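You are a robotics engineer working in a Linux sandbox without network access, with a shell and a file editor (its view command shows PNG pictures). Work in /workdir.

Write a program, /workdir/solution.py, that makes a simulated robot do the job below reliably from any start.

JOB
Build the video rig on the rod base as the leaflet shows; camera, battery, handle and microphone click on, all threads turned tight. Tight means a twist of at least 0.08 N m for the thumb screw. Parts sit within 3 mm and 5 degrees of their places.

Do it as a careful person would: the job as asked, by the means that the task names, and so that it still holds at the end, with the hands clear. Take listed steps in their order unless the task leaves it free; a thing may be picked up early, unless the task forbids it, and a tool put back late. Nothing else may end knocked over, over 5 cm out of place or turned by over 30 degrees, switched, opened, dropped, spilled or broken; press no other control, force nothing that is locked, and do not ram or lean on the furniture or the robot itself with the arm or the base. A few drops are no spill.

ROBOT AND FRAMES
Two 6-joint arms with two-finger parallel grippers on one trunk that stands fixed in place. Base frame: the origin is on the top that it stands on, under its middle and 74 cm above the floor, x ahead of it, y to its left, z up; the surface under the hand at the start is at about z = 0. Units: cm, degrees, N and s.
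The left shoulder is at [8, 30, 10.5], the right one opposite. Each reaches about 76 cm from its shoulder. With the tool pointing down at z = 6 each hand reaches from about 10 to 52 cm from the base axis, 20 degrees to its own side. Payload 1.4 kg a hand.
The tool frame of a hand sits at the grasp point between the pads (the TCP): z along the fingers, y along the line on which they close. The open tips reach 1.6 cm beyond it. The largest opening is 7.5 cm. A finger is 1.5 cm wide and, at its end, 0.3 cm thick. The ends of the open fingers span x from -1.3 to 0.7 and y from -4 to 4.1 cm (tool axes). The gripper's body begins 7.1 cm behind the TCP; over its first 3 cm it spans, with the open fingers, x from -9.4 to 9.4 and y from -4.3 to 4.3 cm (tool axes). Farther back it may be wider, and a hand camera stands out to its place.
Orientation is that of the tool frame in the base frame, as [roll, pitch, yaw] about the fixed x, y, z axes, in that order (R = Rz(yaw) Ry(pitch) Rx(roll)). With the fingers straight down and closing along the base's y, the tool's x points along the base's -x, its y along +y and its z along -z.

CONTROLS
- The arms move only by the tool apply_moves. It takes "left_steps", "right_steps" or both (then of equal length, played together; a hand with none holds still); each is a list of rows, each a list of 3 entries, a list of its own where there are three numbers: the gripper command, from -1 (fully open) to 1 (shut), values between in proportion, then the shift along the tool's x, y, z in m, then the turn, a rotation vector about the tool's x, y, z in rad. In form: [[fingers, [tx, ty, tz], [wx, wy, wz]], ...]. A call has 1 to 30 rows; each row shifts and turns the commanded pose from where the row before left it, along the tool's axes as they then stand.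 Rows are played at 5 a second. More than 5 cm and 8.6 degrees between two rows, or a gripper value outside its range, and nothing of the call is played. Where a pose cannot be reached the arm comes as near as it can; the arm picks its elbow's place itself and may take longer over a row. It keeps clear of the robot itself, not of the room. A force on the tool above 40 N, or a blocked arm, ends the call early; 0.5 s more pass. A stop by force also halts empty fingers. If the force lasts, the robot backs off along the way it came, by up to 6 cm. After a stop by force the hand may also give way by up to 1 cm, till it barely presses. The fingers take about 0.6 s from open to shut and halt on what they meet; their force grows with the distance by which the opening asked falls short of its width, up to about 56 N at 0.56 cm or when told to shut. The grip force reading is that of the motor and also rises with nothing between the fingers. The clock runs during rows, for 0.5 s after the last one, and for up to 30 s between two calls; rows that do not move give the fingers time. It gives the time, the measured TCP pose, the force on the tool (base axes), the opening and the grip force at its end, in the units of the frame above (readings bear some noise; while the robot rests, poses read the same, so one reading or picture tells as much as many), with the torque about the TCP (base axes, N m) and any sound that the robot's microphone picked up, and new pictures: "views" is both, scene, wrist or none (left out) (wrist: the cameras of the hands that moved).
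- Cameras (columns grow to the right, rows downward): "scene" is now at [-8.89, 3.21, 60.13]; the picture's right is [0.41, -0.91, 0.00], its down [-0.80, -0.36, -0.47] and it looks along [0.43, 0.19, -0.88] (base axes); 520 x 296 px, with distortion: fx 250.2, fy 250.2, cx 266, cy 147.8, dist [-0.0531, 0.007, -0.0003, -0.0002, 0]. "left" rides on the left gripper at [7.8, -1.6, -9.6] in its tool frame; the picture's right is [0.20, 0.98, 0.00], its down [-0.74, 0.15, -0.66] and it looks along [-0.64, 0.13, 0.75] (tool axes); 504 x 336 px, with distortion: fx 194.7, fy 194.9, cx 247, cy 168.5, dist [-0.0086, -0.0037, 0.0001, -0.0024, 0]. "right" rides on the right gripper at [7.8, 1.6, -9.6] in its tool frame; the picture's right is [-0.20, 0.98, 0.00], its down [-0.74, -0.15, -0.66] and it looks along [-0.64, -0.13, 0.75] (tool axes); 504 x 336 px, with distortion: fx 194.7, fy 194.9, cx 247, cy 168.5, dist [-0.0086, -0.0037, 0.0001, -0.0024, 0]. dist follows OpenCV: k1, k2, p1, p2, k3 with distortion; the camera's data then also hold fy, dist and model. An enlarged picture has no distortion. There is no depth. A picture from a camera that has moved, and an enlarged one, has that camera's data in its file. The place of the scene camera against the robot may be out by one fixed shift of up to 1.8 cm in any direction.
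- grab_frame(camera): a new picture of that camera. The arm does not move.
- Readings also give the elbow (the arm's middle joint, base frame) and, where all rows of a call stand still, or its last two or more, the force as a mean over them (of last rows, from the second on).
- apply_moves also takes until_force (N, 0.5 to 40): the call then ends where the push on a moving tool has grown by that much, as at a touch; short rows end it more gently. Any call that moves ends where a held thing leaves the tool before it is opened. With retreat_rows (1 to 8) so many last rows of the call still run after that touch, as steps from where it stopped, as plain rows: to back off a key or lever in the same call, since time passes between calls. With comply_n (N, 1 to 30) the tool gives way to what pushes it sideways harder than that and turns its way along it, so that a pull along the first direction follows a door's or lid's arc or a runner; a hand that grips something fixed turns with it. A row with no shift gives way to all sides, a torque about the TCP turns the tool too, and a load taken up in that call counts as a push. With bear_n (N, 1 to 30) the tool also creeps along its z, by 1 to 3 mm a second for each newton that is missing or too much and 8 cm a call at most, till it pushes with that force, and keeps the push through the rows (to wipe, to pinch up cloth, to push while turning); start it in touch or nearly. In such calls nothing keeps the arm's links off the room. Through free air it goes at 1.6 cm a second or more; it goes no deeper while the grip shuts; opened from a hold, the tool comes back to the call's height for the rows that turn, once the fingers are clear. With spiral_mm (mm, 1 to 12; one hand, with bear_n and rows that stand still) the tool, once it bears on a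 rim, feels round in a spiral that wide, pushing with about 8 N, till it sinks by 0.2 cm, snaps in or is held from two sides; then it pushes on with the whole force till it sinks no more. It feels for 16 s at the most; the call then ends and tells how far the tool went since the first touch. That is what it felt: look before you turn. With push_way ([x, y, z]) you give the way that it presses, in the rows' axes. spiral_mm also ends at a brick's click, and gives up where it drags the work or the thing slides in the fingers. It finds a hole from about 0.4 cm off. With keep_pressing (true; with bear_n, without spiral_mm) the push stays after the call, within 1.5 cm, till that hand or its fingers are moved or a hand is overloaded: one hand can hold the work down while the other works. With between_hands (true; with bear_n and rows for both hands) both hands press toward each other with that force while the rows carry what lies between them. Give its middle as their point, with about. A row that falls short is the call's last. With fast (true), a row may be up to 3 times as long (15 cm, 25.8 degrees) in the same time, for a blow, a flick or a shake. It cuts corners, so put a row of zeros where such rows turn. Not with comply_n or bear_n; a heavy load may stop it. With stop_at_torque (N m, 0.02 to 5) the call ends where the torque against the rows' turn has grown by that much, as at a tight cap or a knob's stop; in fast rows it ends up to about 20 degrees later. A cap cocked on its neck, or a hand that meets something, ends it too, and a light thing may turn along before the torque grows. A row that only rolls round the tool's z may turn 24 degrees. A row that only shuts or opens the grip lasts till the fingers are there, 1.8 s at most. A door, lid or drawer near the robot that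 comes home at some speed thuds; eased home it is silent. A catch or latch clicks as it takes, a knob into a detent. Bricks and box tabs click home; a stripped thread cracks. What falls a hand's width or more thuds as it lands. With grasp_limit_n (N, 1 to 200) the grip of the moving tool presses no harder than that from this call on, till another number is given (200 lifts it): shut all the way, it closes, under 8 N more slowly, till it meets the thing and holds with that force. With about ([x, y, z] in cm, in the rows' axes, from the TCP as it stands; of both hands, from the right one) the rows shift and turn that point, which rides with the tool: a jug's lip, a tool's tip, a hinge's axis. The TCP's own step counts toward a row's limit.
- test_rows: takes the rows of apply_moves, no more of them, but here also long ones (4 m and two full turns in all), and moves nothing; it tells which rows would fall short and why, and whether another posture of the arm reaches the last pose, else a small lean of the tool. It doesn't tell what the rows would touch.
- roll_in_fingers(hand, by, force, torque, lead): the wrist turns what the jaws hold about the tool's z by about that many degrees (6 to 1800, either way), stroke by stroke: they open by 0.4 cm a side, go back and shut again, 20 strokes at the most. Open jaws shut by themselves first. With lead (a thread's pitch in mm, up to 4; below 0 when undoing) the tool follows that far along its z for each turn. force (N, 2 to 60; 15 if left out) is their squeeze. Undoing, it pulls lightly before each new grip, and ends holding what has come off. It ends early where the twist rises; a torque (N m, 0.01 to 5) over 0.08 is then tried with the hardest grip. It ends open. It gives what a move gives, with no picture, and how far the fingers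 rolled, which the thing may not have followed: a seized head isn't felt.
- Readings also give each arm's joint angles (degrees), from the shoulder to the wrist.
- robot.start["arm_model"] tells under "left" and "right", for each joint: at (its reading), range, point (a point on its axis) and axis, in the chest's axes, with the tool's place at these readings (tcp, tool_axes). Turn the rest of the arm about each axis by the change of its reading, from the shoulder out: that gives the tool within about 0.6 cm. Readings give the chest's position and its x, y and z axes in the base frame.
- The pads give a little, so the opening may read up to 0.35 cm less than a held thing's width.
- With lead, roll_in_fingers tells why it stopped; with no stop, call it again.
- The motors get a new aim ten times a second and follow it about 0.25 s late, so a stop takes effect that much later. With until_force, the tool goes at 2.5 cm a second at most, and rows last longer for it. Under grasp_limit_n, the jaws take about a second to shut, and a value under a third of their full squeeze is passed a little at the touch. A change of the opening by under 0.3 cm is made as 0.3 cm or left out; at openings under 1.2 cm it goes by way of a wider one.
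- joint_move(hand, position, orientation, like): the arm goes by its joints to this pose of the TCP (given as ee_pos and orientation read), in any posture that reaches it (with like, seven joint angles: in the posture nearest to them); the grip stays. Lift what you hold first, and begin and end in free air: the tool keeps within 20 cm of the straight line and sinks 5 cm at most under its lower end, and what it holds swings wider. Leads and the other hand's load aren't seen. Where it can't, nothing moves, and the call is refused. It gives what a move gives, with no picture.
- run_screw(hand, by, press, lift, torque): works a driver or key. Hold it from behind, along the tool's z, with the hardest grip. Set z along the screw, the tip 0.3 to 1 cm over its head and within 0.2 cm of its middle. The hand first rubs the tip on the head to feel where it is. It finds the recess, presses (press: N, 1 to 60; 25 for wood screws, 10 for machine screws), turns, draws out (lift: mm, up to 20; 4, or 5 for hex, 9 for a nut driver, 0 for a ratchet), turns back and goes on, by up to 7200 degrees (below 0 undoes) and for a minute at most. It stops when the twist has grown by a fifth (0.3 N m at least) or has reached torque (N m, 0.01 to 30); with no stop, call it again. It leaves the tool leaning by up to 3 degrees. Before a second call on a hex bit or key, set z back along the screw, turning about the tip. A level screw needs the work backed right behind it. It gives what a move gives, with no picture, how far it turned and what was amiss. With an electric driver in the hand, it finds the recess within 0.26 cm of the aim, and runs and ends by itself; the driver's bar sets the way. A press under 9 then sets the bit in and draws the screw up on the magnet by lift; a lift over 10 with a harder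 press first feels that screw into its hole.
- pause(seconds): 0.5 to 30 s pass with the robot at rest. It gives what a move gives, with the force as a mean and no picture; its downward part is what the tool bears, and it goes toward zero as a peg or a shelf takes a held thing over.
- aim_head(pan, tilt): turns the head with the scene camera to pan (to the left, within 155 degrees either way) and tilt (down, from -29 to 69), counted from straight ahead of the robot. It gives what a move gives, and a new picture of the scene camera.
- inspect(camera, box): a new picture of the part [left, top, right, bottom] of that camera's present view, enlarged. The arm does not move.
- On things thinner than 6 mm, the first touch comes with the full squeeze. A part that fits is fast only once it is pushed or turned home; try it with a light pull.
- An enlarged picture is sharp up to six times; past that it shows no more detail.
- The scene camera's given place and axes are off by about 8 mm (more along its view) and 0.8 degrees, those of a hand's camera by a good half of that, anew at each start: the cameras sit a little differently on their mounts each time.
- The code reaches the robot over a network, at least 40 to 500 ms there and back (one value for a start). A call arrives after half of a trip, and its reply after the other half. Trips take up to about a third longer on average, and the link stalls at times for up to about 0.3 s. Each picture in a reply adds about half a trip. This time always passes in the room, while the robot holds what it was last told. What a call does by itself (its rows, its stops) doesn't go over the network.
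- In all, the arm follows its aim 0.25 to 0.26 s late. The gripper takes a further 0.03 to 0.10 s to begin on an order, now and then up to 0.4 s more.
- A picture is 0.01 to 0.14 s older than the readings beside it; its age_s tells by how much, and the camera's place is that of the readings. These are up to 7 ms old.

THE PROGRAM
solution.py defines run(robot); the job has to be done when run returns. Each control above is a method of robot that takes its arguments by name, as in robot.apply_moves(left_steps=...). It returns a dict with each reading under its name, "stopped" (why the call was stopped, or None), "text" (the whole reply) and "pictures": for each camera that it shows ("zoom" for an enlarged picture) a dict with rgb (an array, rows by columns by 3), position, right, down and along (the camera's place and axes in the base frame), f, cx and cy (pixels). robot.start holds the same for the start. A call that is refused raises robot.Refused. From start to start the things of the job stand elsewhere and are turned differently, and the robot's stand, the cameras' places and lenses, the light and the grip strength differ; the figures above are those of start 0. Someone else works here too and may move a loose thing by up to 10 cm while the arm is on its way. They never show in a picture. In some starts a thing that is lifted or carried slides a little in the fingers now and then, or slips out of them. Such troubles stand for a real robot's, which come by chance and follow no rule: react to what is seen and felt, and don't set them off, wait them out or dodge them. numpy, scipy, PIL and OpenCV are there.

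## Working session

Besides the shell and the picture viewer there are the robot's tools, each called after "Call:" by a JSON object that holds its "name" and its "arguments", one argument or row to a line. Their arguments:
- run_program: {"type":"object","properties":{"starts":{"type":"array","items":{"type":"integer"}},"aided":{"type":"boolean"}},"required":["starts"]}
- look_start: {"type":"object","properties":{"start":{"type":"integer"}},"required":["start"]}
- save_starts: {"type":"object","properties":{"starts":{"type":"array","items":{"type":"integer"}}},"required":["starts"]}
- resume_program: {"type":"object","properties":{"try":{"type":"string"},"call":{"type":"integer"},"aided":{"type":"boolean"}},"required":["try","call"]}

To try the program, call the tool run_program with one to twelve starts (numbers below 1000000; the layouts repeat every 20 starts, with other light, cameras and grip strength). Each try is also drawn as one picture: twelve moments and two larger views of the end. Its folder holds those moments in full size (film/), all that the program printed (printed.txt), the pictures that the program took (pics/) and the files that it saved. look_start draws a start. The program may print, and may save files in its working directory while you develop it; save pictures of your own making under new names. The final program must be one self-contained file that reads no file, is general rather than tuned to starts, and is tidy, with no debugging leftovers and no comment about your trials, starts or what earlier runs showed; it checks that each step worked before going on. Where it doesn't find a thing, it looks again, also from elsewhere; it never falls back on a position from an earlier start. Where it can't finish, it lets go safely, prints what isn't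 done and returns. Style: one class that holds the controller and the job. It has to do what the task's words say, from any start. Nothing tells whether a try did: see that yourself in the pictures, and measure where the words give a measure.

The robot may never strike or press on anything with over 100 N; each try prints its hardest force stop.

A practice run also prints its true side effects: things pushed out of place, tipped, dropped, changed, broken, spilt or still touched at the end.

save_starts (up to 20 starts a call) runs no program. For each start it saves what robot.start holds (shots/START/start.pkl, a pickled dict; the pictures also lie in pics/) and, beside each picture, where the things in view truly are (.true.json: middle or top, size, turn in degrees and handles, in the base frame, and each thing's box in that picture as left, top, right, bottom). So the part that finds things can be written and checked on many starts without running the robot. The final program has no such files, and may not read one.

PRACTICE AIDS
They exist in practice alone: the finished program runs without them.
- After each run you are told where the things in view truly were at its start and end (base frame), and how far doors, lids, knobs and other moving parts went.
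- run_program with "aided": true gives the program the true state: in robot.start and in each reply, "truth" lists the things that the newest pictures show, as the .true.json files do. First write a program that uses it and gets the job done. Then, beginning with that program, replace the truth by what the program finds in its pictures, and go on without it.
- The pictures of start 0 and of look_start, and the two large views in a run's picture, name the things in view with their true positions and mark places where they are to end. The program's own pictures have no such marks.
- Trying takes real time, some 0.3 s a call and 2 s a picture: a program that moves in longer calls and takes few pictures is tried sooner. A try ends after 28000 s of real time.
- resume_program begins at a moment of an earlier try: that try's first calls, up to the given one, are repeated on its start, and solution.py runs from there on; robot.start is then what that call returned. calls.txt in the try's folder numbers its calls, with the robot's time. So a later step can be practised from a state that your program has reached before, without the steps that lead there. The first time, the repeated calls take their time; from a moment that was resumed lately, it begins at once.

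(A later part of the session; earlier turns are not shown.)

```bash
cd /workdir; cat src/h_job.py; cat src/e_move.py
```

```text
    # ------------------------------------------------------------ the job

    def prepare(self):
        """Clear the view, find everything and learn the arms' errors."""
        for hand in HANDS:
            now = self.joints(hand)
            self.glide(hand, [now, raised(now), raised(parked(hand)), parked(hand)])
        self.find_bench()
        self.search(self.tiles(), self.missing())
        self.headroom = 7.0 * bool(self.missing())
        for hand in HANDS:
            self.calibrate(hand)
        self.margin, self.headroom = 1.5, 0.0
        self.free_base()
        self.look_around()

    def look_around(self):
        """Look from above with the hands' cameras for the parts that are still missing."""
        spots = np.array([(14, 2), (14, 26), (14, -22), (-3, -22), (-3, 28), (8, 44), (8, -36), (-12, 2), (2, 12), (2, -10)])
        for name in set(self.missing()) & set(self.last_seen):
            spots = spots[np.argsort(np.linalg.norm(spots - self.last_seen[name][:2], axis=1))]
        for x, y in spots + self.rng.uniform(-2, 2, spots.shape):
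            hand = "left" if y > self.values["stand"][1, 3] else "right"
            if not self.missing() or any(map(self.held, HANDS)):
                break
            self.park(other_hand(hand))
            self.headroom = 10.0
            try:
                seen = self.peer(hand, np.array([x, y, 1.0]), 30, [])
            finally:
                self.headroom = 0.0
            if seen:
                view = self.take(hand)
                self.observe_bench([view])
                self.search([view], self.missing())

    def survey(self):
        """Check that the loose parts still lie where they were, and find those that do not."""
        self.park(*HANDS)
        views = self.tiles()
        self.observe_bench(views, [(0.4, 3), (3, 12)])
        for name in self.loose():
            if self.shows("scene", name) > 0.5 and not any(self.match(view, name, 0.8) for view in views):
                self.doubt(name, 0.1, 1.0)
                if not self.regard(name, "scene", least=0.75):
                    self.forget(name)
        self.search(views, self.missing())
        if self.last_seen:
            self.look_around()
            self.last_seen = {}

    def bring(self, name, goals, moves=None):
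        """Take a part to one of its goals, planning anew after each grasp."""
        for count in range(12):
            moves = moves if moves and not count else self.plan(name, goals)
            if not moves:
                raise RuntimeError(f"no way to move the {name}")
            self.doing = name, moves[0]
            if self.parents[name] != moves[0].hand:
                self.pick(name, moves[0])
            elif moves[0].to is None:
                self.doing = name, moves[1]
                self.hand_over(name, moves[1])
            elif self.put(name, moves[0]) and moves[0].to.final:
                return
        raise RuntimeError(f"the {name} took too many grasps")

    def set_aside(self, name):
        self.bring(name, self.free_places(name, final=True))

    def goal(self, step):
        kind, carrier, at, way = STEPS[step]
        return make_place(frame(at), unit(way), np.linalg.norm(way), self.pose(carrier), final=True, carrier=carrier,
                          step=step, steepness=-0.999 if kind == "screw" else 0.5)

    def fetch(self, step):
        """Bring the handiest part for a step to its place, after clearing what is in its way."""
        def spares():
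            return [name for name in self.parts if PARTS.get(name) == STEPS[step][0] and name not in self.entered]
        for name in filter(None, map(self.held, HANDS)):
            if name not in spares() or self.in_the_way(name, self.goal(step)):
                self.set_aside(name)
        if not spares():
            self.park(*HANDS)
            self.look_around()
        for attempt in range(7):
            names = [name for name in spares() if self.parents[name] in HANDS] or spares()
            if not names:
                raise RuntimeError(f"the {step} was not found")
            goal = self.goal(step)
            plans = {name: self.plan(name, [goal]) for name in names}
            name = min(names, key=lambda name: plans[name][0].total if plans[name] else np.inf)
            blockers = self.in_the_way(name, goal)
            if plans[name] and not blockers:
                return self.bring(name, [goal], plans[name])
            if self.parents[name] in HANDS:
                self.set_aside(name)
            elif attempt == 0 and not blockers:
                self.verify(name)
            else:
                near = self.neighbours(name, goal)
                blockers = blockers or [other for other in near if self.plan(name, [goal], [other])][:1]
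                other = next((other for other in blockers + near if self.plan(other, self.free_places(other, final=True))), None)
                if other is None:
                    break
                self.set_aside(other)
        raise RuntimeError(f"no way to bring the {step} to its place")

    def verify(self, name):
        """Make sure where a part lies, or give it up as lost."""
        self.doubt(name, 0.4, 4)
        if not self.confirm(name):
            self.forget(name)
        elif name not in self.entered:
            self.ground(name)
        elif self.gap(name, self.entered[name].to) > self.entered[name].to.depth + 0.2:
            del self.entered[name]

    def error(self, name):
        """How far a part is from its place, as a share of what is allowed; a long guide sees to the sides."""
        place = self.entered[name].to
        axis, pose, goal = self.parts[name].axis, self.pose(name), self.short_of(place, 0)
        angle = apart(pose, goal)[1] if axis is None else np.degrees(np.linalg.norm((pose - goal)[:3, axis]))
        distance = np.linalg.norm(self.middle(name) - self.middle(name, goal))
        return max(distance / (0.6 if place.depth > 2 else 0.3), angle / 5,
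                   abs(self.gap(name, place)) / WIDEST_GAPS.get(PARTS[name], 0.3))

    def adjust(self, name):
        """Take hold of a part that is in its opening again, till it sits where it should."""
        move, allowance = self.entered[name], -0.04
        for _ in range(4):
            if self.parents[name] not in HANDS:
                if self.error(name) < 0.7 and (PARTS[name] != "screw" or name in self.tight):
                    return
                self.doing, move.to.aside = (name, move), np.zeros(3)
                self.seize(name, move)
            self.finish(name, move.to, allowance)
            self.leave(name, move)
            allowance = np.clip(allowance - 0.5 * self.gap(name, move.to), -0.4, 0.4)
        if self.error(name) > 1.3:
            raise RuntimeError(f"the {name} does not sit in its place")

    def click_on(self, name):
        """Press a part that stands on its seat till it has snapped in."""
        move, tried = self.entered[name], []
        if self.parents[name] in HANDS:
            self.finish(name, move.to)
            self.leave(name, move)
        while not self.clicked(name):
            if len(tried) == 3 and self.gap(name, move.to) < 0.08 and self.error(name) < 0.7:
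                self.snaps = list(PRESS_POINTS).index(name) + 1
            elif len(tried) == 3 or self.error(name) > 2:
                del self.entered[name]
                raise RuntimeError(f"the {name} did not click on")
            else:
                self.click(name, tried)

    def fit(self, step):
        """Do one step of the leaflet, or what is left of it."""
        def begun():
            return next((name for name, move in self.entered.items() if move.to.step == step), None)
        if begun() is None:
            self.survey()
            self.fetch(step)
        name = begun()
        if name in PRESS_POINTS:
            self.click_on(name)
        else:
            self.adjust(name)
        self.placed[step], self.doing = name, (None, None)

    def blame(self, name, move):
        """Make the grasp that was in use, and those like it, dearer for later plans."""
        distance, angle = apart(self.parts[name].spins[:, None] @ move.grasp, self.parts[name].grasps)
        self.mishaps[name] = self.mishaps.get(name, 0) + 1.2 * np.any((distance < 1.5) & (angle < 17), 0)
        if self.parents[name] == other_hand(move.hand):
            self.fumbles.append(name)

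    def close_to(self, name, place):
        return place is not None and apart(self.pose(name), self.short_of(place, 0))[0] < place.depth + 2

    def check_hold(self, hand, move):
        """Grip again; a part that is gone may have dropped into its place, or else is lost."""
        name = self.held(hand)
        self.set_fingers(hand, 0, grasp_limit_n=200)
        if self.opening(hand) > EMPTY:
            self.doubt(name, 0.3, 5)
            self.review(name, hand)
        elif self.close_to(name, move.to) and move.to.step:
            self.entered[name] = move
            self.release(name, move.to)
        else:
            self.forget(name)

    def recover(self, start_over):
        """After a mishap, stop pushing, get clear, and see where the part in question is."""
        name, move = self.doing
        if name in self.parts:
            self.blame(name, move)
        for hand in filter(self.held, HANDS):
            self.check_hold(hand, move)
        self.relax(*HANDS)
        for hand in filter(self.idle, HANDS):
            self.set_fingers(hand, min(self.opening(hand) + 1.0, WIDEST))
            with contextlib.suppress(RuntimeError):
                self.withdraw(hand)
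        if name in self.parts and self.parents[name] not in HANDS:
            self.verify(name)
        elif name in self.parts and (name not in self.entered or start_over and move.to.depth > 2):
            if self.close_to(name, move.to):
                self.retreat(name, move.to)
            if start_over:
                self.set_aside(name)

    def persist(self, action, *arguments):
        """Try something a few times, recovering in between; tells whether it worked."""
        for attempt in range(9):
            try:
                if attempt:
                    self.recover(attempt % 2 == 0)
                action(*arguments)
                return True
            except (RuntimeError, self.robot.Refused) as trouble:
                print(f"Trouble: {trouble}.")
        return False

    def look_over(self):
        """See the parts that are only slid on once more, and take up the steps of those that have shifted again."""
        self.park(*HANDS)
        for name in ("hood", "green filter", "orange filter"):
            if name in self.parts:
                self.verify(name)
            if name not in self.entered or self.error(name) > 0.8:
                self.placed.pop(name, None)

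    def stand_down(self):
        """Set down what the hands hold and take them clear."""
        for name in filter(None, map(self.held, HANDS)):
            if name in self.entered:
                self.leave(name, self.entered[name])
            else:
                self.set_aside(name)
        self.park(*HANDS)

    def let_go(self):
        """As a last resort, lower what is still held as far as there is room, and open the fingers."""
        for hand in filter(self.held, HANDS):
            name = self.held(hand)
            joints = self.joints_for(hand, shifted(self.pose(hand), -np.outer(np.arange(0.4, 40, 0.4), Z)))
            free = (leeway(joints) > 0) & (self.room(hand, joints, self.opening(hand), (), self.load(hand)) > 0.05)
            if free[0]:
                self.drive(hand, joints[np.cumsum(~free) == 0])
            self.set_fingers(hand, self.parts[name].opening(self.opening(hand)))
            self.attach(name, "bench")
            self.withdraw(hand)
        self.park(*HANDS)

    def steps_left(self):
        return [step for step in STEPS if step not in self.placed]

    def build(self):
        going, looks_left = self.persist(self.prepare), {"battery": 2, None: 3}
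        while going and self.steps_left():
            going = self.persist(self.fit, self.steps_left()[0])
            coming = next(iter(self.steps_left()), None)
            if going and looks_left.get(coming):
                looks_left[coming] -= 1
                self.persist(self.look_over)
        if not self.persist(self.stand_down):
            with contextlib.suppress(RuntimeError, self.robot.Refused):
                self.let_go()
        print("Not done: " + ", ".join(self.steps_left()) + "." if self.steps_left() else "The rig is built.")


def run(robot):
    RigBuilder(robot).build()

    # ------------------------------------------------------------ moving

    def obstacles(self, skip=()):
        fixed = [(self.stand, self.values["stand"]), (self.keep_out, np.eye(4)), (self.furniture, np.eye(4))]
        return fixed + [(kind.model, self.pose(name)) for name, kind in self.parts.items() if name not in skip]

    def room(self, hand, joints, opening, skip=(), load=None, cap=1.0, ahead=False):
        """The least room around an arm, its hand and the points of its load, for each posture.

        When planning ahead, the other arm counts as parked.
        """
        arm, arm_radii, tools = arm_balls(hand, joints)
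        arm, tools = carry(self.values["stand"], arm), self.values["stand"] @ tools @ self.values[hand]
        middles, radii = hand_balls(hand, opening)
        points, radii = carry(tools, middles), radii + 0.12 * np.minimum(radii, 3)
        if load is not None:
            points, radii = np.concatenate([points, carry(tools, load)], 1), np.r_[radii, np.zeros(len(load))]
        coarse = (radii > 1) | (np.arange(len(radii)) % 8 == 0)
        between = np.linalg.norm(points[:, coarse, None] - arm[:, None, :10], axis=3)
        least = (between - radii[coarse, None] - arm_radii[:10]).min((1, 2)) - 0.6
        points = np.concatenate([points, arm[:, 3:]], 1)
        radii = np.broadcast_to(np.r_[radii, arm_radii[3:] + 0.3], points.shape[:2])
        room = np.minimum(points[..., 2] - radii - floor_height(points) - self.headroom, cap)
        others, other_radii = self.balls(other_hand(hand), parked(other_hand(hand)) if ahead else None)
        other_radii = other_radii + 0.7 * (other_radii > 3.5)
        near = cdist(points.reshape(-1, 3), others[other_radii > 3]).min(1).reshape(room.shape) < (14 if ahead else 20)
        room[near] = np.minimum(room[near], (cdist(points[near], others) - other_radii).min(1) - radii[near])
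        for model, pose in self.obstacles(skip if ahead else [*skip, self.held(hand)]):
            near = np.sum((points - carry(pose, model.middle[None])[0]) ** 2, 2) < (model.radius + radii + cap) ** 2
            room[near] = np.minimum(room[near], gaps(model, carry(inverse(pose), points[near]), radii[near], cap))
        return np.minimum(room.min(1), least)

    def load(self, hand):
        name = self.held(hand)
        return None if name is None else carry(self.values[name], self.parts[name].hull)

    def route(self, hand, goal):
        """Postures that lead to a goal clear of everything; away from both ends the room has to widen."""
        ends, load, burden = np.array([self.joints(hand), goal]), self.load(hand), self.burden(hand)
        end_tools = skeleton(hand, ends)[2]
        lifted = np.vstack([solve_arm(hand, shifted(end_tools @ frame(-back * Z), up * Z))
                            for back, up in ((0, 3), (2.5, 0), (5, 0), (9, 0), (0, 7), (4, 4), (0, 12))]).clip(LOWER, UPPER)

        def room(joints):
            return self.room(hand, joints, self.opening(hand), (), load, self.margin + 0.1)
        allowed = np.minimum(0.7 * room(ends), room(ends) - 0.05)
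        least_leeway = min(leeway_under(hand, ends, *burden).min(), -5) - 1
        for widening, count, scatter in ((0.12, 250, 0.2), (0.05, 400, 0.35), (0.02, 600, 0.5)):
            def free(joints):
                distance, angle = apart(skeleton(hand, joints)[2][:, None], end_tools)
                wanted = np.minimum((allowed + widening * (distance + angle / 8)).min(1), self.margin)
                return (room(joints) >= wanted) & (leeway_under(hand, joints, *burden) > least_leeway)
            blend, height = self.rng.uniform(-0.15, 1.15, (count, 1)).clip(0, 1), self.rng.uniform(0, 1.2, (count, 1))
            nodes = ends[0] + blend * (ends[1] - ends[0])
            nodes = np.vstack([nodes + height * (raised(nodes) - nodes), np.repeat(lifted, count // 50, 0)])
            nodes = np.vstack([lifted, raised(ends), nodes + scatter * self.rng.standard_normal(nodes.shape)]).clip(LOWER, UPPER)
            path = shortest_way(np.vstack([ends, nodes[free(nodes)]]), free)
            if path is not None:
                return path
        raise RuntimeError(f"no clear way for the {hand} arm")

    def rows(self, hand, path, lags):
        """Rows that aim the motors by some lags beyond true postures, and the motors' last aim."""
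        motors, burden = path - self.values[hand + " arm"], self.burden(hand)
        aims = (motors - sag(hand, motors, *burden) - torques(hand, motors, *burden) / STIFFNESS
                + lags + BACKLASH * np.clip(2 * lags / FRICTION_LAG, -1, 1))
        tools = skeleton(hand, np.vstack([self.aims[hand], aims]))[2]
        steps = to_twist(inverse(tools[:-1]) @ tools[1:])
        return [[self.grip[hand], (step[:3] / 100).tolist(), step[3:].tolist()] for step in steps], aims[-1]

    def play(self, orders, **options):
        """Play each hand's rows and keep track of the motors' aims; tells whether a twist ended them."""
        steps = {hand + "_steps": rows for hand, (rows, _) in orders.items()}
        stopped = self.note(self.robot.apply_moves(**steps, **options))["stopped"]
        for hand, (_, aim) in orders.items():
            self.aims[hand] = self.motors[hand] if stopped else aim
        if stopped and "torque grew" not in stopped:
            raise RuntimeError(f"a move was stopped: {stopped}")
        return bool(stopped)

    def relax(self, *hands, beyond=0.0):
        """Take the aims back to where the arms are, so that they carry their burdens and no longer push."""
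        most = max(np.abs(self.lag(hand)).sum() for hand in hands)
        shares = np.linspace(1, 0, min(int(most / 0.04) + 3, 31))[1:, None]
        if most > beyond:
            self.play({hand: self.rows(hand, self.joints(hand) + 0 * shares, shares * self.lag(hand)) for hand in hands})

    def assume_lag(self, hand, lags):
        self.aims[hand] = self.aims[hand] + lags - self.lag(hand)

    def drive(self, hand, path):
        """Go through postures in free air, where each joint that runs trails by its friction."""
        self.relax(hand, beyond=0.06)
        for piece in np.array_split(path, -(-len(path) // 30)):
            before, anchor, lags = self.motors[hand], self.joints(hand), [self.lag(hand).clip(-FRICTION_LAG, FRICTION_LAG)]
            for joints in piece:
                moving = np.abs(joints - anchor) > np.radians(0.03)
                lags.append(np.where(moving, np.sign(joints - anchor) * FRICTION_LAG, lags[-1]))
                anchor = np.where(moving, joints, anchor)
            self.play({hand: self.rows(hand, piece, np.array(lags[1:]))})
            if self.held(hand) and self.opening(hand) < EMPTY:
                raise RuntimeError(f"the {self.held(hand)} has slipped out of the fingers")
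            ran = np.abs(self.motors[hand] - before) > np.radians(0.15)
            self.assume_lag(hand, np.where(ran, lags[-1], self.lag(hand).clip(-1.5 * FRICTION_LAG, 1.5 * FRICTION_LAG)))

    def shake(self, hand, path, strength=2.5, fading=9):
        """Go through postures with a tremble that frees the joints of friction and fades at the end."""
        self.relax(hand, beyond=0.06)
        points, axes, tool = skeleton(hand, path[-1])
        signs = np.array(list(itertools.product((1, -1), repeat=6))) * FRICTION_LAG
        pattern = signs[np.linalg.norm(signs @ np.cross(axes, tool[:3, 3] + 2 * tool[:3, 2] - points), axis=1)[:32].argmin()]
        path = np.vstack([path] + fading * [path[-1]])
        left = np.arange(len(path))[::-1]
        lags = strength * np.outer(np.minimum(left / fading, 1) * (-1) ** left, pattern)
        for piece in np.array_split(np.arange(len(path)), -(-len(path) // 30)):
            self.play({hand: self.rows(hand, path[piece], lags[piece])})
            if "would meet" in self.reply["text"]:
                raise RuntimeError(f"the {hand} arm is too near the robot itself")

    def glide(self, hand, postures):
        """Go through postures by the joints, easing in and out of each leg."""
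        path = []
        for a, b in zip(postures, postures[1:]):
            tools = skeleton(hand, np.linspace(a, b, 21))[2]
            distance, angle = apart(tools[:-1], tools[1:])
            shares = np.linspace(0, 1, int(20 * 1.5 * max(distance.max() / 4, angle.max() / 7)) + 3)[1:, None]
            path += list(a + (3 * shares ** 2 - 2 * shares ** 3) * (b - a))
        self.drive(hand, np.array(path))

    def travel(self, hand, joints):
        """Go to a posture through free air, with the other arm out of the way."""
        self.park(other_hand(hand))
        self.glide(hand, self.route(hand, joints))

    def idle(self, hand):
        """Whether a hand is empty but still out over the work."""
        return self.held(hand) is None and np.abs(self.joints(hand) - parked(hand)).max() > 0.2

    def park(self, *hands):
        for hand in filter(self.idle, hands):
            self.glide(hand, self.route(hand, parked(hand)))

    def line(self, hand, tool, step, lean=0.0):
        """Postures along the straight way to a pose of the tool."""
        now = self.pose(hand)
        distance, angle = apart(now, tool)
        shares = np.sin(np.linspace(0, np.pi / 2, int(1.5 * max(distance, angle / 4) / step) + 3)[1:, None])
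        path = self.joints_for(hand, now @ from_twist(shares * to_twist(inverse(now) @ tool)), lean)
        if leeway(path).min() < -4:
            raise RuntimeError(f"out of the {hand} arm's reach")
        return path

    def slide(self, hand, tool, step=0.8, lean=0.0):
        self.drive(hand, self.line(hand, tool, step, lean))

    def within_reach(self, hand, tool, lean):
        return self.values["stand"] @ skeleton(hand, self.joints_for(hand, tool, lean))[2] @ self.values[hand]

    def settle(self, hand, tool, tolerance, points=np.zeros((1, 3)), loose=np.zeros(3)):
        """Shake the arm in free air till these points of the tool are in place, less exactly along one way."""
        if max(np.divide(apart(self.pose(hand), tool), (1.5, 3))) > 1:
            self.slide(hand, tool)
        for attempt in range(5):
            self.shake(hand, self.joints_for(hand, tool[None]))
            self.assume_lag(hand, 0.4 * self.lag(hand).clip(-FRICTION_LAG, FRICTION_LAG))
            errors = carry(self.pose(hand), points) - carry(tool, points)
            if np.linalg.norm(errors - 0.7 * np.outer(errors @ loose, loose), axis=1).max() < tolerance + 0.015 * attempt:
                break

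    def set_fingers(self, hand, opening, **options):
        self.grip[hand] = float(np.clip(1 - 2 * opening / WIDEST, -1, 1))
        self.play({hand: ([[self.grip[hand], [0, 0, 0], [0, 0, 0]]], self.aims[hand])}, **options)

    def obscured(self, hand, point, eyes):
        """Which lines of sight to a point the other arm or a thing blocks."""
        spots = (point + np.linspace(0.08, 0.8, 14)[:, None, None] * (eyes - point)).reshape(-1, 3)
        middles, radii = self.balls(other_hand(hand))
        room = [gaps(model, carry(inverse(pose), spots), np.zeros(len(spots)), 1) for model, pose in self.obstacles()
                if np.linalg.norm(carry(pose, model.middle[None]) - point) > 1]
        return (np.min(room + [(cdist(spots, middles) - radii).min(1)], 0).reshape(14, -1) < 0.3).any(0)

    def peer(self, hand, point, reach, used, across=np.zeros(3)):
        """Bring a hand's camera to a new posture that sees a point from this far, best at right angles to some way."""
        self.park(other_hand(hand))
        yaw, lean, side = np.radians(corners(np.arange(-180, 180, 15), np.arange(-45, 76, 15), (-45, -25, 0, 25, 45))).T
        tools = frame(axes=turn(2, yaw) @ turn(1, np.pi - lean) @ turn(0, side))
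        mount = self.values[hand + " camera"]
        gaze = unit(mount[:3, 2] - 0.3 * mount[:3, 1])
        tools[:, :3, 3] = point - tools[:, :3, :3] @ (mount[:3, 3] + reach * gaze)
        joints = self.joints_for(hand, tools)
        gazes, joints = tools[leeway(joints) > 3, :3, :3] @ gaze, joints[leeway(joints) > 3]
        if not len(joints):
            return False
        costs = 4 * np.linalg.norm(gazes + Z, axis=1) + 10 * np.abs(gazes @ across) + 8 * self.obscured(hand, point, point - reach * gazes)
        costs += 0.3 * np.linalg.norm(joints - self.joints(hand), axis=1)
        for other in used:
            costs += 6 * np.exp(-np.linalg.norm(joints - other, axis=1))
        for index in np.argsort(costs):
            if self.room(hand, joints[index:index + 1], self.opening(hand), (), self.load(hand), 5.0) > self.margin + 0.5:
                self.travel(hand, joints[index])
                used.append(joints[index])
                return True
        return False

    def calibrate(self, hand):
        """Learn the arm's errors from looks at the rod base in different postures."""
        used, seen = [], 0
        for point, reach in (((2, 6), 30), ((0, 0), 25), ((6, 8), 23), ((0, -3), 23), ((0, 5), 22), ((3, 3), 28), ((5, 0), 26), ((0, 0), 32)):
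            if not self.peer(hand, np.r_[point, 5] + 3 * SIDE[hand] * Y, reach, used):
                continue
            view = self.take(hand)
            if self.observe(view, "bench", 0.55, 1 if seen else 4):
                seen += 1
                self.observe(view, hand, 0.6, 2)
                self.learn_board(view)
                if seen == 5:
                    return
        if seen < 2:
            raise RuntimeError(f"the {hand} hand's camera did not find the rod base")
```

```bash
cd /workdir; cat src/d_belief.py
```

```text
# ---------------------------------------------------------------- the controller

class RigBuilder:
    """Keeps one joint estimate of the arms, cameras and parts, and builds the rig with it."""

    def __init__(self, robot):
        self.robot = robot
        self.rng = np.random.default_rng(0)
        self.kinds = kinds_of_parts()
        self.stand, self.keep_out = stand_shape(), keep_out_shape()
        self.bench, self.furniture = bench_shapes(base_solids() + holder_solids())
        self.building_room = shape([box(both(7), (-12, 27), (0, 20), "white")], 5)
        self.slots, self.parents, self.values, self.cov = {}, {}, {}, np.zeros((0, 0))
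        self.parts, self.entered, self.placed, self.tight, self.snaps = {}, {}, {}, set(), 0
        self.doing, self.mishaps, self.fumbles = (None, None), {}, []
        self.false_leads, self.refuted, self.last_seen = [], {}, {}
        self.lenses, self.board = dict(robot.start["pictures"]), {}
        self.motors, self.grip = {}, {hand: -1.0 for hand in HANDS}
        self.margin, self.headroom = 4.0, 0.0
        self.note(robot.start)
        self.aims = dict(self.motors)
        self.add("stand", "bench", np.eye(4), spread([2, 2, 0.3], [0.8, 0.8, 2]))
        self.add("base", "bench", np.eye(4), np.zeros((6, 6)))
        for hand in HANDS:
            mount = inverse(self.tool_reading(hand)) @ make_view(self.lenses[hand]).given
            self.add(hand + " arm", "stand", np.zeros(6), np.radians(1.6) ** 2 * np.eye(6))
            self.add(hand, hand + " arm", np.eye(4), GIVE)
            self.add(hand + " camera", hand, mount, spread([0.3, 0.3, 0.7], 0.5))

    # ------------------------------------------------------------ the estimate

    def add(self, name, parent, value, cov):
        """Enter a pose on its parent, or an arm's joint offsets, in the estimate."""
        if name not in self.slots:
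            self.slots[name] = slice(len(self.cov), len(self.cov) + 6)
            self.cov = np.pad(self.cov, (0, 6))
        slot = self.slots[name]
        self.cov[slot] = self.cov[:, slot] = 0
        self.cov[slot, slot] = cov
        self.parents[name], self.values[name] = parent, value

    def locate(self, name):
        """A pose in the world, and the rates at which the estimate's errors twist it."""
        if name == "bench":
            return np.eye(4), np.zeros((6, len(self.cov)))
        pose, rates = self.locate(self.parents[name])
        step, own = self.values[name], np.eye(6)
        if step.ndim == 1:
            hand = name.split()[0]
            points, axes, step = skeleton(hand, self.joints(hand))
            own = np.vstack([(np.cross(axes, step[:3, 3] - points) @ step[:3, :3]).T, (axes @ step[:3, :3]).T])
        rates = adjoint(inverse(step)) @ rates
        rates[:, self.slots[name]] += own
        return pose @ step, rates

    def pose(self, name):
        return self.locate(name)[0]

    def relation(self, name, base):
        """One pose as seen from another, with its rates."""
        (pose, rates), (origin, origin_rates) = self.locate(name), self.locate(base)
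        seen = inverse(origin) @ pose
        return seen, rates - adjoint(inverse(seen)) @ origin_rates

    def attach(self, name, parent):
        """From now on the part rides on another parent."""
        change = np.eye(len(self.cov))
        self.values[name], change[self.slots[name]] = self.relation(name, parent)
        self.cov = change @ self.cov @ change.T
        self.parents[name] = parent

    def relabel(self, name, spin):
        """Turn the frame of a part back by one of its symmetries."""
        slot, change = self.slots[name], adjoint(spin)
        self.values[name] = self.values[name] @ inverse(spin)
        self.cov[slot] = change @ self.cov[slot]
        self.cov[:, slot] = self.cov[:, slot] @ change.T

    def squared(self, name):
        return name in PARTS and self.parents[name] in HANDS and self.parts[name].firm

    def slack(self, name, shift, degrees):
        """Covariance of how a part may have moved: between the pads, along its opening, or over the table."""
        kind = self.parts[name]
        if self.parents[name] in HANDS:
            free, origin = (1, 0, 1, 0, 1, 0), inverse(self.values[name])
        elif name in self.entered:
            place = self.entered[name].to
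            free, origin = np.r_[place.out, 0, 0, 0] + (place.depth < 0.8), frame(kind.model.middle)
        else:
            free, origin = (1, 1, 0, 0, 0, 1), frame(kind.model.middle, self.pose(name)[:3, :3].T)
        most = np.repeat([shift, degrees], 3)
        least = 0 if self.squared(name) else np.minimum(most / 5, np.repeat([0.06, 2], 3))
        cov = spread(*np.where(free, most, least).reshape(2, 3))
        return without_spin(kind, adjoint(origin) @ cov @ adjoint(origin).T)

    def doubt(self, name, shift, degrees):
        """Allow for a part having moved by about so much."""
        self.cov[self.slots[name], self.slots[name]] += self.slack(name, shift, degrees)

    def absorb(self, rates, info, pull):
        """Take in a measurement of a twist, given in information form."""
        cross = self.cov @ rates.T
        gain = cross @ np.linalg.inv(np.eye(6) + info @ rates @ cross)
        change = gain @ pull
        self.cov -= gain @ info @ cross.T
        self.cov = (self.cov + self.cov.T) / 2
        for name, slot in self.slots.items():
            value = self.values[name]
            self.values[name] = value + change[slot] if value.ndim == 1 else value @ from_twist(change[slot])

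    def ground(self, name):
        """Take in that a loose part neither floats nor sinks into what it lies on."""
        solids = self.model(name).solids
        points = np.vstack([part.points for part in solids])
        rounding = np.concatenate([np.full(len(part.points), part.rounding) for part in solids])
        for highest in (0.65, -0.02, -0.02, -0.02):
            pose, rates = self.locate(name)
            at = carry(pose, points)
            room = at[:, 2] - rounding - floor_height(at, -0.4)
            propped = min(gaps(model, carry(inverse(place), at), rounding, 0.3).min() for model, place in self.obstacles([name]))
            if room.min() > highest or room.min() < -0.6 or propped < min(room.min(), 0.3):
                break
            rise = np.r_[pose[2, :3], np.cross(points[room.argmin()], pose[2, :3])]
            self.absorb(rates, np.outer(rise, rise) / 0.03 ** 2, -rise * room.min() / 0.03 ** 2)

    def note(self, reply):
        """Take in the readings of a reply."""
        self.reply = reply
        self.snaps += str(reply.get("heard")).count("snap") - str(reply.get("heard")).count("pop")
        for hand in HANDS:
            angles = np.radians(reply[hand + "_joint angles"])[[0, 1, 3, 4, 5, 6]] - [0, 0, 0, 0, np.pi / 2, 0]
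            angles[[0, 4, 5]] *= -SIDE[hand]
            motors = (angles + solve_arm(hand, self.tool_reading(hand))) / 2
            if hand in self.slots:
                kept, slot = np.exp(-np.linalg.norm(motors - self.motors[hand]) / 0.5), self.slots[hand]
                self.values[hand] = from_twist(kept * to_twist(self.values[hand]))
                self.cov[slot] *= kept
                self.cov[:, slot] *= kept
                self.cov[slot, slot] += (1 - kept ** 2) * GIVE
            self.motors[hand] = motors
        return reply

    def tool_reading(self, hand):
        axes = Rotation.from_euler("xyz", self.reply[hand + "_orientation"], degrees=True).as_matrix()
        return frame(self.reply[hand + "_ee_pos"], axes)

    def opening(self, hand):
        return self.reply[hand + "_grip_width"]

    def burden(self, hand):
        """The middle of what a hand holds, in the tool's frame, and its weight."""
        name = self.held(hand)
        return (np.zeros(3), 0.0) if name is None else (self.middle(name, self.values[name]), self.parts[name].weight)

    def lag(self, hand):
        """How far the motors trail their aim, beyond what the burden explains."""
        return self.aims[hand] - self.motors[hand] + torques(hand, self.motors[hand], *self.burden(hand)) / STIFFNESS

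    def joints(self, hand):
        """The true angles of an arm's joints."""
        motors, play = self.motors[hand], BACKLASH * np.clip(2 * self.lag(hand) / FRICTION_LAG, -1, 1)
        return motors + self.values[hand + " arm"] + sag(hand, motors, *self.burden(hand)) - play

    def joints_for(self, hand, tools, lean=0.0):
        """Joint angles for poses of the tool, which may lean outward by some degrees to reach them."""
        tools = inverse(self.values["stand"]) @ tools @ inverse(self.values[hand])
        joints, used = solve_arm(hand, tools), 0
        for _ in range(5 * (lean > 0)):
            used = np.clip(used + 0.3 * (joints[..., 3] - UPPER[3] + 0.02), 0, np.radians(lean))
            plane = turn(2, joints[..., 0])
            axes = plane @ turn(1, -used) @ np.swapaxes(plane, -1, -2) @ tools[..., :3, :3]
            joints = solve_arm(hand, frame(tools[..., :3, 3], axes))
        return joints

    def model(self, name):
        if name in HANDS:
            return fingers_shape(self.opening(name))
        return self.bench if name == "bench" else self.parts[name].model

    def middle(self, name, pose=None):
        return carry(self.pose(name) if pose is None else pose, self.model(name).middle[None])[0]

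    def held(self, hand):
        return next((name for name in self.parts if self.parents[name] == hand), None)

    def loose(self):
        return [name for name in PARTS if name in self.parts and self.parents[name] not in HANDS and name not in self.entered]

    def surface_height(self, spots):
        """The height of the table, the board or the rod base under spots."""
        on_base = carry(inverse(self.pose("base")), np.c_[spots[:, :2], np.zeros(len(spots))])
        return np.where((np.abs(on_base[:, :2]) < (4.6, 9)).all(1), 4.8, floor_height(spots))

    def free_base(self):
        """From now on, allow for the rod base shifting on the board."""
        self.bench, self.furniture = bench_shapes(holder_solids())
        self.parts["base"] = SimpleNamespace(model=shape(base_solids()), axis=None, faintest=0.3)

    # ------------------------------------------------------------ seeing

    def take(self, camera, points=None, zoom=6.0):
        """A picture of a camera, enlarged around points of the world if there are any."""
        if points is None:
            picture = self.robot.grab_frame(camera=camera)["pictures"][camera]
        else:
            lens = self.lenses[camera]
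            size = np.array(np.shape(lens["rgb"])[1::-1])
            seen = carry(inverse(self.pose(camera + " camera")), points)
            rays = (seen[:, :2] / np.maximum(seen[:, 2:], 1)).clip(-1.5, 1.5)
            square = np.sum(rays ** 2, 1, keepdims=True)
            bent = rays * (1 + lens["dist"][0] * square + lens["dist"][1] * square ** 2)
            pixels = (lens["f"] * bent + [lens["cx"], lens["cy"]]).clip(0, size)
            half = size / 2 * np.clip(np.max(1.15 * np.ptp(pixels, axis=0) / size), 1 / zoom, 0.98)
            middle = np.clip((pixels.min(0) + pixels.max(0)) / 2, half + 1, size - half - 1)
            edges = [int(round(edge)) for edge in np.r_[middle - half, middle + half]]
            picture = self.robot.inspect(camera=camera, box=edges)["pictures"]["zoom"]
        view = make_view(picture)
        view.camera, view.board = camera, self.board.get(camera)
        return view

    def balls(self, hand, joints=None):
        """The balls of an arm and its hand in the world, in some posture or as they stand now."""
        arm, arm_radii, tool = arm_balls(hand, self.joints(hand) if joints is None else joints)
        middles, radii = hand_balls(hand, self.opening(hand))
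        return carry(self.values["stand"], np.vstack([arm, carry(tool @ self.values[hand], middles)])), np.r_[arm_radii, radii]

    def screen(self, camera, name):
        """A test for which points, in a camera's frame, lie behind the arms or behind other things."""
        eye = self.pose(camera + " camera")
        middles, radii = (np.concatenate(column) for column in zip(*map(self.balls, HANDS)))
        middles = carry(inverse(eye), middles)
        reach = np.linalg.norm(middles, axis=1)
        radii = radii + 0.05 + 0.004 * reach
        ahead = (reach > 6) & (name not in HANDS)
        middles, radii, reach = middles[ahead], radii[ahead], reach[ahead]
        others = [(self.model(other), inverse(self.pose(other)) @ eye)
                  for other in ["bench", *self.parts, *{camera} & set(HANDS)] if other != name]

        def blocked(points):
            rays, distance = unit(points), np.linalg.norm(points, axis=1)
            along = rays @ middles.T
            inside = radii ** 2 - reach ** 2 + along ** 2
            out = np.any((inside > 0) & (along > 0) & (along - np.sqrt(inside.clip(0)) < distance[:, None]), 1)
            for model, into in others:
                out |= hidden(model, into[:3, 3], carry(into, points - 0.25 * rays), None, 0.05)
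            return out
        return blocked

    def match(self, view, name, least=0.6, tries=1):
        """The best fit of a known thing to a picture, if it shows well enough."""
        seen, rates = self.relation(name, view.camera + " camera")
        model, blocked = self.model(name), self.screen(view.camera, name)
        cov = rates @ self.cov @ rates.T + about_middle(model, seen, 0.05, 0.3)
        fits = [track(view, model, seen, cov, rng, blocked) for rng in [None] * (name in PARTS) + [self.rng] * tries]
        fit = max((fit for fit in fits if fit), key=lambda fit: fit.support - fit.surprise, default=None)
        if fit is None or fit.count < 20 or fit.share < least or fit.surprise > 24:
            return None
        if name in self.parts:
            fit.colour = colour_match(view, model, fit.pose, blocked)
            if fit.colour < self.parts[name].faintest * least:
                return None
        return fit

    def observe(self, view, name, least=0.6, tries=1):
        """Take in where a picture shows a known thing."""
        fit = self.match(view, name, least, tries)
        if fit is not None:
            model, (seen, rates) = self.model(name), self.relation(name, view.camera + " camera")
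            misfit = about_middle(model, seen, 0.02, 0.1)
            if name in PARTS:
                along_ray = (model.middle - inverse(seen)[:3, 3]) * 0.035 / model.radius
                misfit[:3, :3] += np.outer(along_ray, along_ray)
            if self.squared(name):
                hold = adjoint(inverse(self.values[name]))
                misfit += hold @ spread((0, 0.05, 0), (0.6, 0, 0.6)) @ hold.T
            soften = np.linalg.inv(np.eye(6) + fit.info @ misfit)
            self.absorb(rates, soften @ fit.info, soften @ (fit.info @ fit.twist + fit.pull))
        return fit

    def pinched(self, name):
        """Whether a part that a hand holds reaches in between the pads."""
        pads = carry(inverse(self.values[name]), corners((-0.5, 0, 0.5), 0, (-0.4, 0.3, 0.9, 1.4)))
        return self.parents[name] not in HANDS or gaps(self.model(name), pads, np.zeros(len(pads)), 1).min() < 0.25

    def follow(self, views, name, slips, least=0.6):
        """Take in where pictures show a part; together they decide whether it has slipped by some cm and degrees."""
        values, cov, outcomes = self.values, self.cov, []
        showing = [self.shows(view.camera, name) > 0.2 for view in views]
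        for (shift, degrees), first in [((0, 0), 0), *itertools.product(slips, range(len(views)))]:
            self.values, self.cov = dict(values), cov.copy()
            self.doubt(name, shift, degrees)
            fits = [self.observe(views[first], name, 0.78 if shift else least, 2 if shift else 1)]
            if not shift or fits[0] and self.pinched(name):
                fits += [self.observe(view, name, least) for view in views if view is not views[first]]
                score = sum(fit.support * fit.colour - fit.surprise for fit in fits if fit)
                outcomes.append((0.95 * score - 12 - degrees / 2 if shift else score, any(fits), self.values, self.cov))
            if not shift and any(fits) and all(fit and fit.share > 0.9 and fit.surprise < 6 for fit in itertools.compress(fits, showing)):
                break
        _, seen, self.values, self.cov = max(outcomes, key=lambda outcome: outcome[0])
        return seen

    def observe_bench(self, views, slips=()):
        """Take in where pictures show the board and the rod base."""
        for view in views:
            self.observe(view, "bench")
        if "base" in self.parts:
            self.doubt("base", 0.02, 0.1)
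            self.follow(views, "base", slips)

    def shows(self, camera, name):
        """The share of a part's near side that a camera can see."""
        size = np.array(np.shape(self.lenses[camera]["rgb"])[1::-1])
        view = SimpleNamespace(f=self.lenses[camera]["f"], size=size, centre=size / 2)
        return near_side(view, self.model(name), self.relation(name, camera + " camera")[0], self.screen(camera, name))[2].mean()

    def outline_of(self, name, grow=0.0):
        points = carry(self.pose(name), self.model(name).points)
        return np.vstack([points + grow * way for way in (X, -X, Y, -Y)])

    def learn_board(self, view):
        """Take the board's colour in this camera as the reference for all other colours."""
        points = carry(inverse(self.pose(view.camera + " camera")), corners(np.arange(-9, 20), np.arange(-34, 48), 0.85))
        points = points[in_picture(view, project(view, points))]
        column, row = project(view, points[~self.screen(view.camera, None)(points)]).astype(int).T
        view.board = self.board[view.camera] = np.median(view.image[row, column], 0)

    # ------------------------------------------------------------ finding things

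    def aim_head(self, pan, tilt):
        before = self.lenses["scene"]
        self.lenses["scene"] = self.note(self.robot.aim_head(pan=pan, tilt=tilt))["pictures"]["scene"]
        view = make_view(self.lenses["scene"])
        error = inverse(make_view(before).given) @ self.values["scene camera"] if "scene camera" in self.slots else np.eye(4)
        self.add("scene camera", "stand", view.given @ error, spread(1.3, 0.9))
        view.camera = "scene"
        return view

    def tiles(self):
        """Two enlarged scene pictures that cover the work area."""
        return [self.take("scene", corners((-12, 22), both(19, y), 2), 2.0) for y in (-15, 29)]

    def find_bench(self):
        spots = corners(np.arange(14, 48, 0.6), np.arange(-48, 48, 0.6), 0)
        for pan, tilt in ((0, 55), (-20, 52), (20, 52)):
            view = self.aim_head(pan, tilt)
            pixels = project(view, carry(inverse(view.given), spots))
            column, row = pixels[in_picture(view, pixels)].astype(int).T
            colours = view.image[row, column]
            warmth = np.log((colours[:, 1] + 20) / (colours[:, 2] + 20))
            view.board = np.median(colours[warmth > np.percentile(warmth, 60)], 0)
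            fits = [track(view, self.bench, inverse(view.given) @ pose, spread(1.3, [1, 1, 2]), self.rng)
                    for _, pose in 2 * guesses(view, view.given, self.bench, 0, [-Z], spots[:, :2], lambda at: 0 * at[:, 0], 2)]
            fit = max((fit for fit in fits if fit), key=lambda fit: fit.support, default=None)
            if fit is None or fit.share < 0.45:
                continue
            found = view.given @ fit.pose
            self.values["stand"] = inverse(frame(found[:3, 3] * [1, 1, 0], turn(2, np.arctan2(found[1, 0], found[0, 0]))))
            self.values["scene camera"] = inverse(fit.pose @ self.values["stand"])
            views = self.tiles()
            if all([self.observe(tile, "bench", 0.45, 2) for tile in views]):
                self.learn_board(view)
                return self.find_leaflet(view)
        raise RuntimeError("the rod base was not found")

    def find_leaflet(self, view):
        """See where the leaflet leans behind the board."""
        model, eye = leaflet_shape(), self.pose("scene camera")
        poses = [frame((25.5, y, 0.7), turn(1, np.radians(30.2))) for y in np.arange(-10, 23, 4)]
        cov = about_middle(model, poses[0], (2, 2, 0.05), (0.05, 0.2, 3))
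        fits = [fit for pose in poses if (fit := track(view, model, inverse(eye) @ pose, cov, self.rng)) and fit.share > 0.6]
        if fits:
            self.keep_out = keep_out_shape(eye @ max(fits, key=lambda fit: fit.support).pose)

    def mask_known(self, view):
        """Rule out the colours of what has been found already, where it lies in the picture."""
        view.colours = None
        maps, back = colour_maps(view), inverse(self.pose(view.camera + " camera"))
        for hand in HANDS:
            middles, radii = self.balls(hand)
            for middle, radius in zip(carry(back, middles), radii):
                if middle[2] > 6:
                    for colour in LOOK_ALIKES[1]:
                        cv2.circle(maps[COLOURS.index(colour)], tuple(project(view, middle).astype(int).tolist()),
                                   int(view.f * radius / middle[2]), 0.1, -1)
        for model, pose in self.obstacles():
            seen = back @ pose
            for part in model.solids[:1] if model is self.keep_out else model.solids:
                points = carry(seen, part.points + part.rounding * np.sign(part.points - part.middle))
                if points[:, 2].min() > 2:
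                    rim = cv2.convexHull(np.round(project(view, points)).astype(np.int32))
                    for colour in next(group for group in LOOK_ALIKES if part.colour in group):
                        cv2.fillConvexPoly(maps[COLOURS.index(colour)], rim, 0.1)

    def clashes(self, kind, pose):
        """Whether a part at this pose would lie inside something else."""
        points = carry(pose, kind.hull)
        return any(np.mean(gaps(model, carry(inverse(at), points), np.zeros(len(points)), 0.1) < -0.3) > 0.25
                   for model, at in self.obstacles())

    def identify(self, view, name, near, reach):
        """Look for a part within reach of a point of the world, and enter it if it is clearly there."""
        kind, eye = self.kinds[PARTS[name]], self.pose(view.camera + " camera")
        self.mask_known(view)
        steps = np.arange(-reach, reach + 0.1, 0.3)
        poses = [pose for _, pose in guesses(view, eye, kind.model, kind.key, kind.rests + kind.falls,
                                             corners(steps, steps, 0)[:, :2] + near[:2], self.surface_height, 10)
                 if not self.clashes(kind, pose)]
        poses = [(pose, OVERHANGING if np.ptp(floor_height(carry(pose, kind.hull))) else RESTING, 1.0) for pose in poses]
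        poses += [(seat, SEATED, 1.2) for seat in SEATS.get(PARTS[name], []) if np.linalg.norm(seat[:2, 3] - near[:2]) < reach + 2]
        blocked, best = self.screen(view.camera, name), (0, None, None)
        for (pose, play, bonus), rng in itertools.product(poses, (None, self.rng)):
            fit = track(view, kind.model, inverse(eye) @ pose, looseness(kind, pose, *play), rng, blocked)
            if fit is not None and fit.count > 25 and fit.share > 0.74:
                colour, shown = colour_match(view, kind.model, fit.pose, blocked), near_side(view, kind.model, fit.pose, blocked)[2]
                score = bonus * fit.support * colour ** 2
                clear = colour > max(kind.faintest, 0.43 / fit.share) and shown.mean() > 0.55
                if clear and score > best[0] and (play is SEATED or not self.clashes(kind, eye @ fit.pose)):
                    best = score, eye @ fit.pose, play
        if best[1] is None:
            return False
        self.add(name, "bench", best[1], looseness(kind, best[1], *best[2]))
        self.parts[name] = kind
        self.observe(view, name)
        if best[2] is not SEATED:
            self.ground(name)
        if best[2] is OVERHANGING:
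            ray = np.r_[0.4 * unit((eye[:3, 3] - self.middle(name)) @ self.pose(name)[:3, :3]), 0, 0, 0]
            self.cov[self.slots[name], self.slots[name]] += np.outer(ray, ray)
        return True

    def search(self, views, names):
        """Look for parts all over some pictures, and check each likely place in an enlarged one."""
        spots = corners(np.arange(-26, 28, 0.4), np.arange(-48, 60, 0.4), 0)[:, :2]
        for name in names:
            kind, likely = self.kinds[PARTS[name]], []
            for view in views:
                view.board = self.board[view.camera]
                self.mask_known(view)
                eye, blocked = self.pose(view.camera + " camera"), self.screen(view.camera, name)
                likely += [(score, pose, view.camera) for score, pose in
                           guesses(view, eye, kind.model, kind.key, kind.rests + kind.falls, spots, self.surface_height, 6)
                           if not self.clashes(kind, pose)]
                likely += [(0.9 * colour_match(view, kind.model, inverse(eye) @ seat, blocked) ** 2, seat, view.camera)
                           for seat in SEATS.get(PARTS[name], [])]
            leads, tried = [], []
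            for score, pose, camera in likely:
                near = carry(pose, kind.model.solids[kind.key].middle[None])[0]
                failures = sum(other == name and np.linalg.norm(near - spot) < 2 for other, spot in self.false_leads)
                refuted = camera == "scene" and np.linalg.norm(near - self.refuted.get(name, np.inf)) < 2
                leads += [(score * 0.7 ** failures, near, pose, camera)] * int(score > 0.1 and not refuted)
            for _, near, pose, camera in sorted(leads, key=lambda lead: -lead[0]):
                if len(tried) == 5 or any(np.linalg.norm(near - other) < 2 for other in tried):
                    continue
                zoom = self.take(camera, carry(pose, 1.3 * (kind.model.points - kind.model.middle) + kind.model.middle),
                                 6.0 if camera == "scene" else 3.0)
                if self.identify(zoom, name, near, min(3.0, 0.6 * kind.model.radius + 0.3)):
                    break
                tried.append(near)
                self.false_leads.append((name, near))

    def missing(self):
        return [name for name in PARTS if name not in self.parts]

    def forget(self, name):
        self.last_seen[name] = self.pose(name)[:3, 3]
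        self.attach(name, "bench")
        self.parts.pop(name, None)
        self.entered.pop(name, None)
        self.placed = {step: other for step, other in self.placed.items() if other != name}
```

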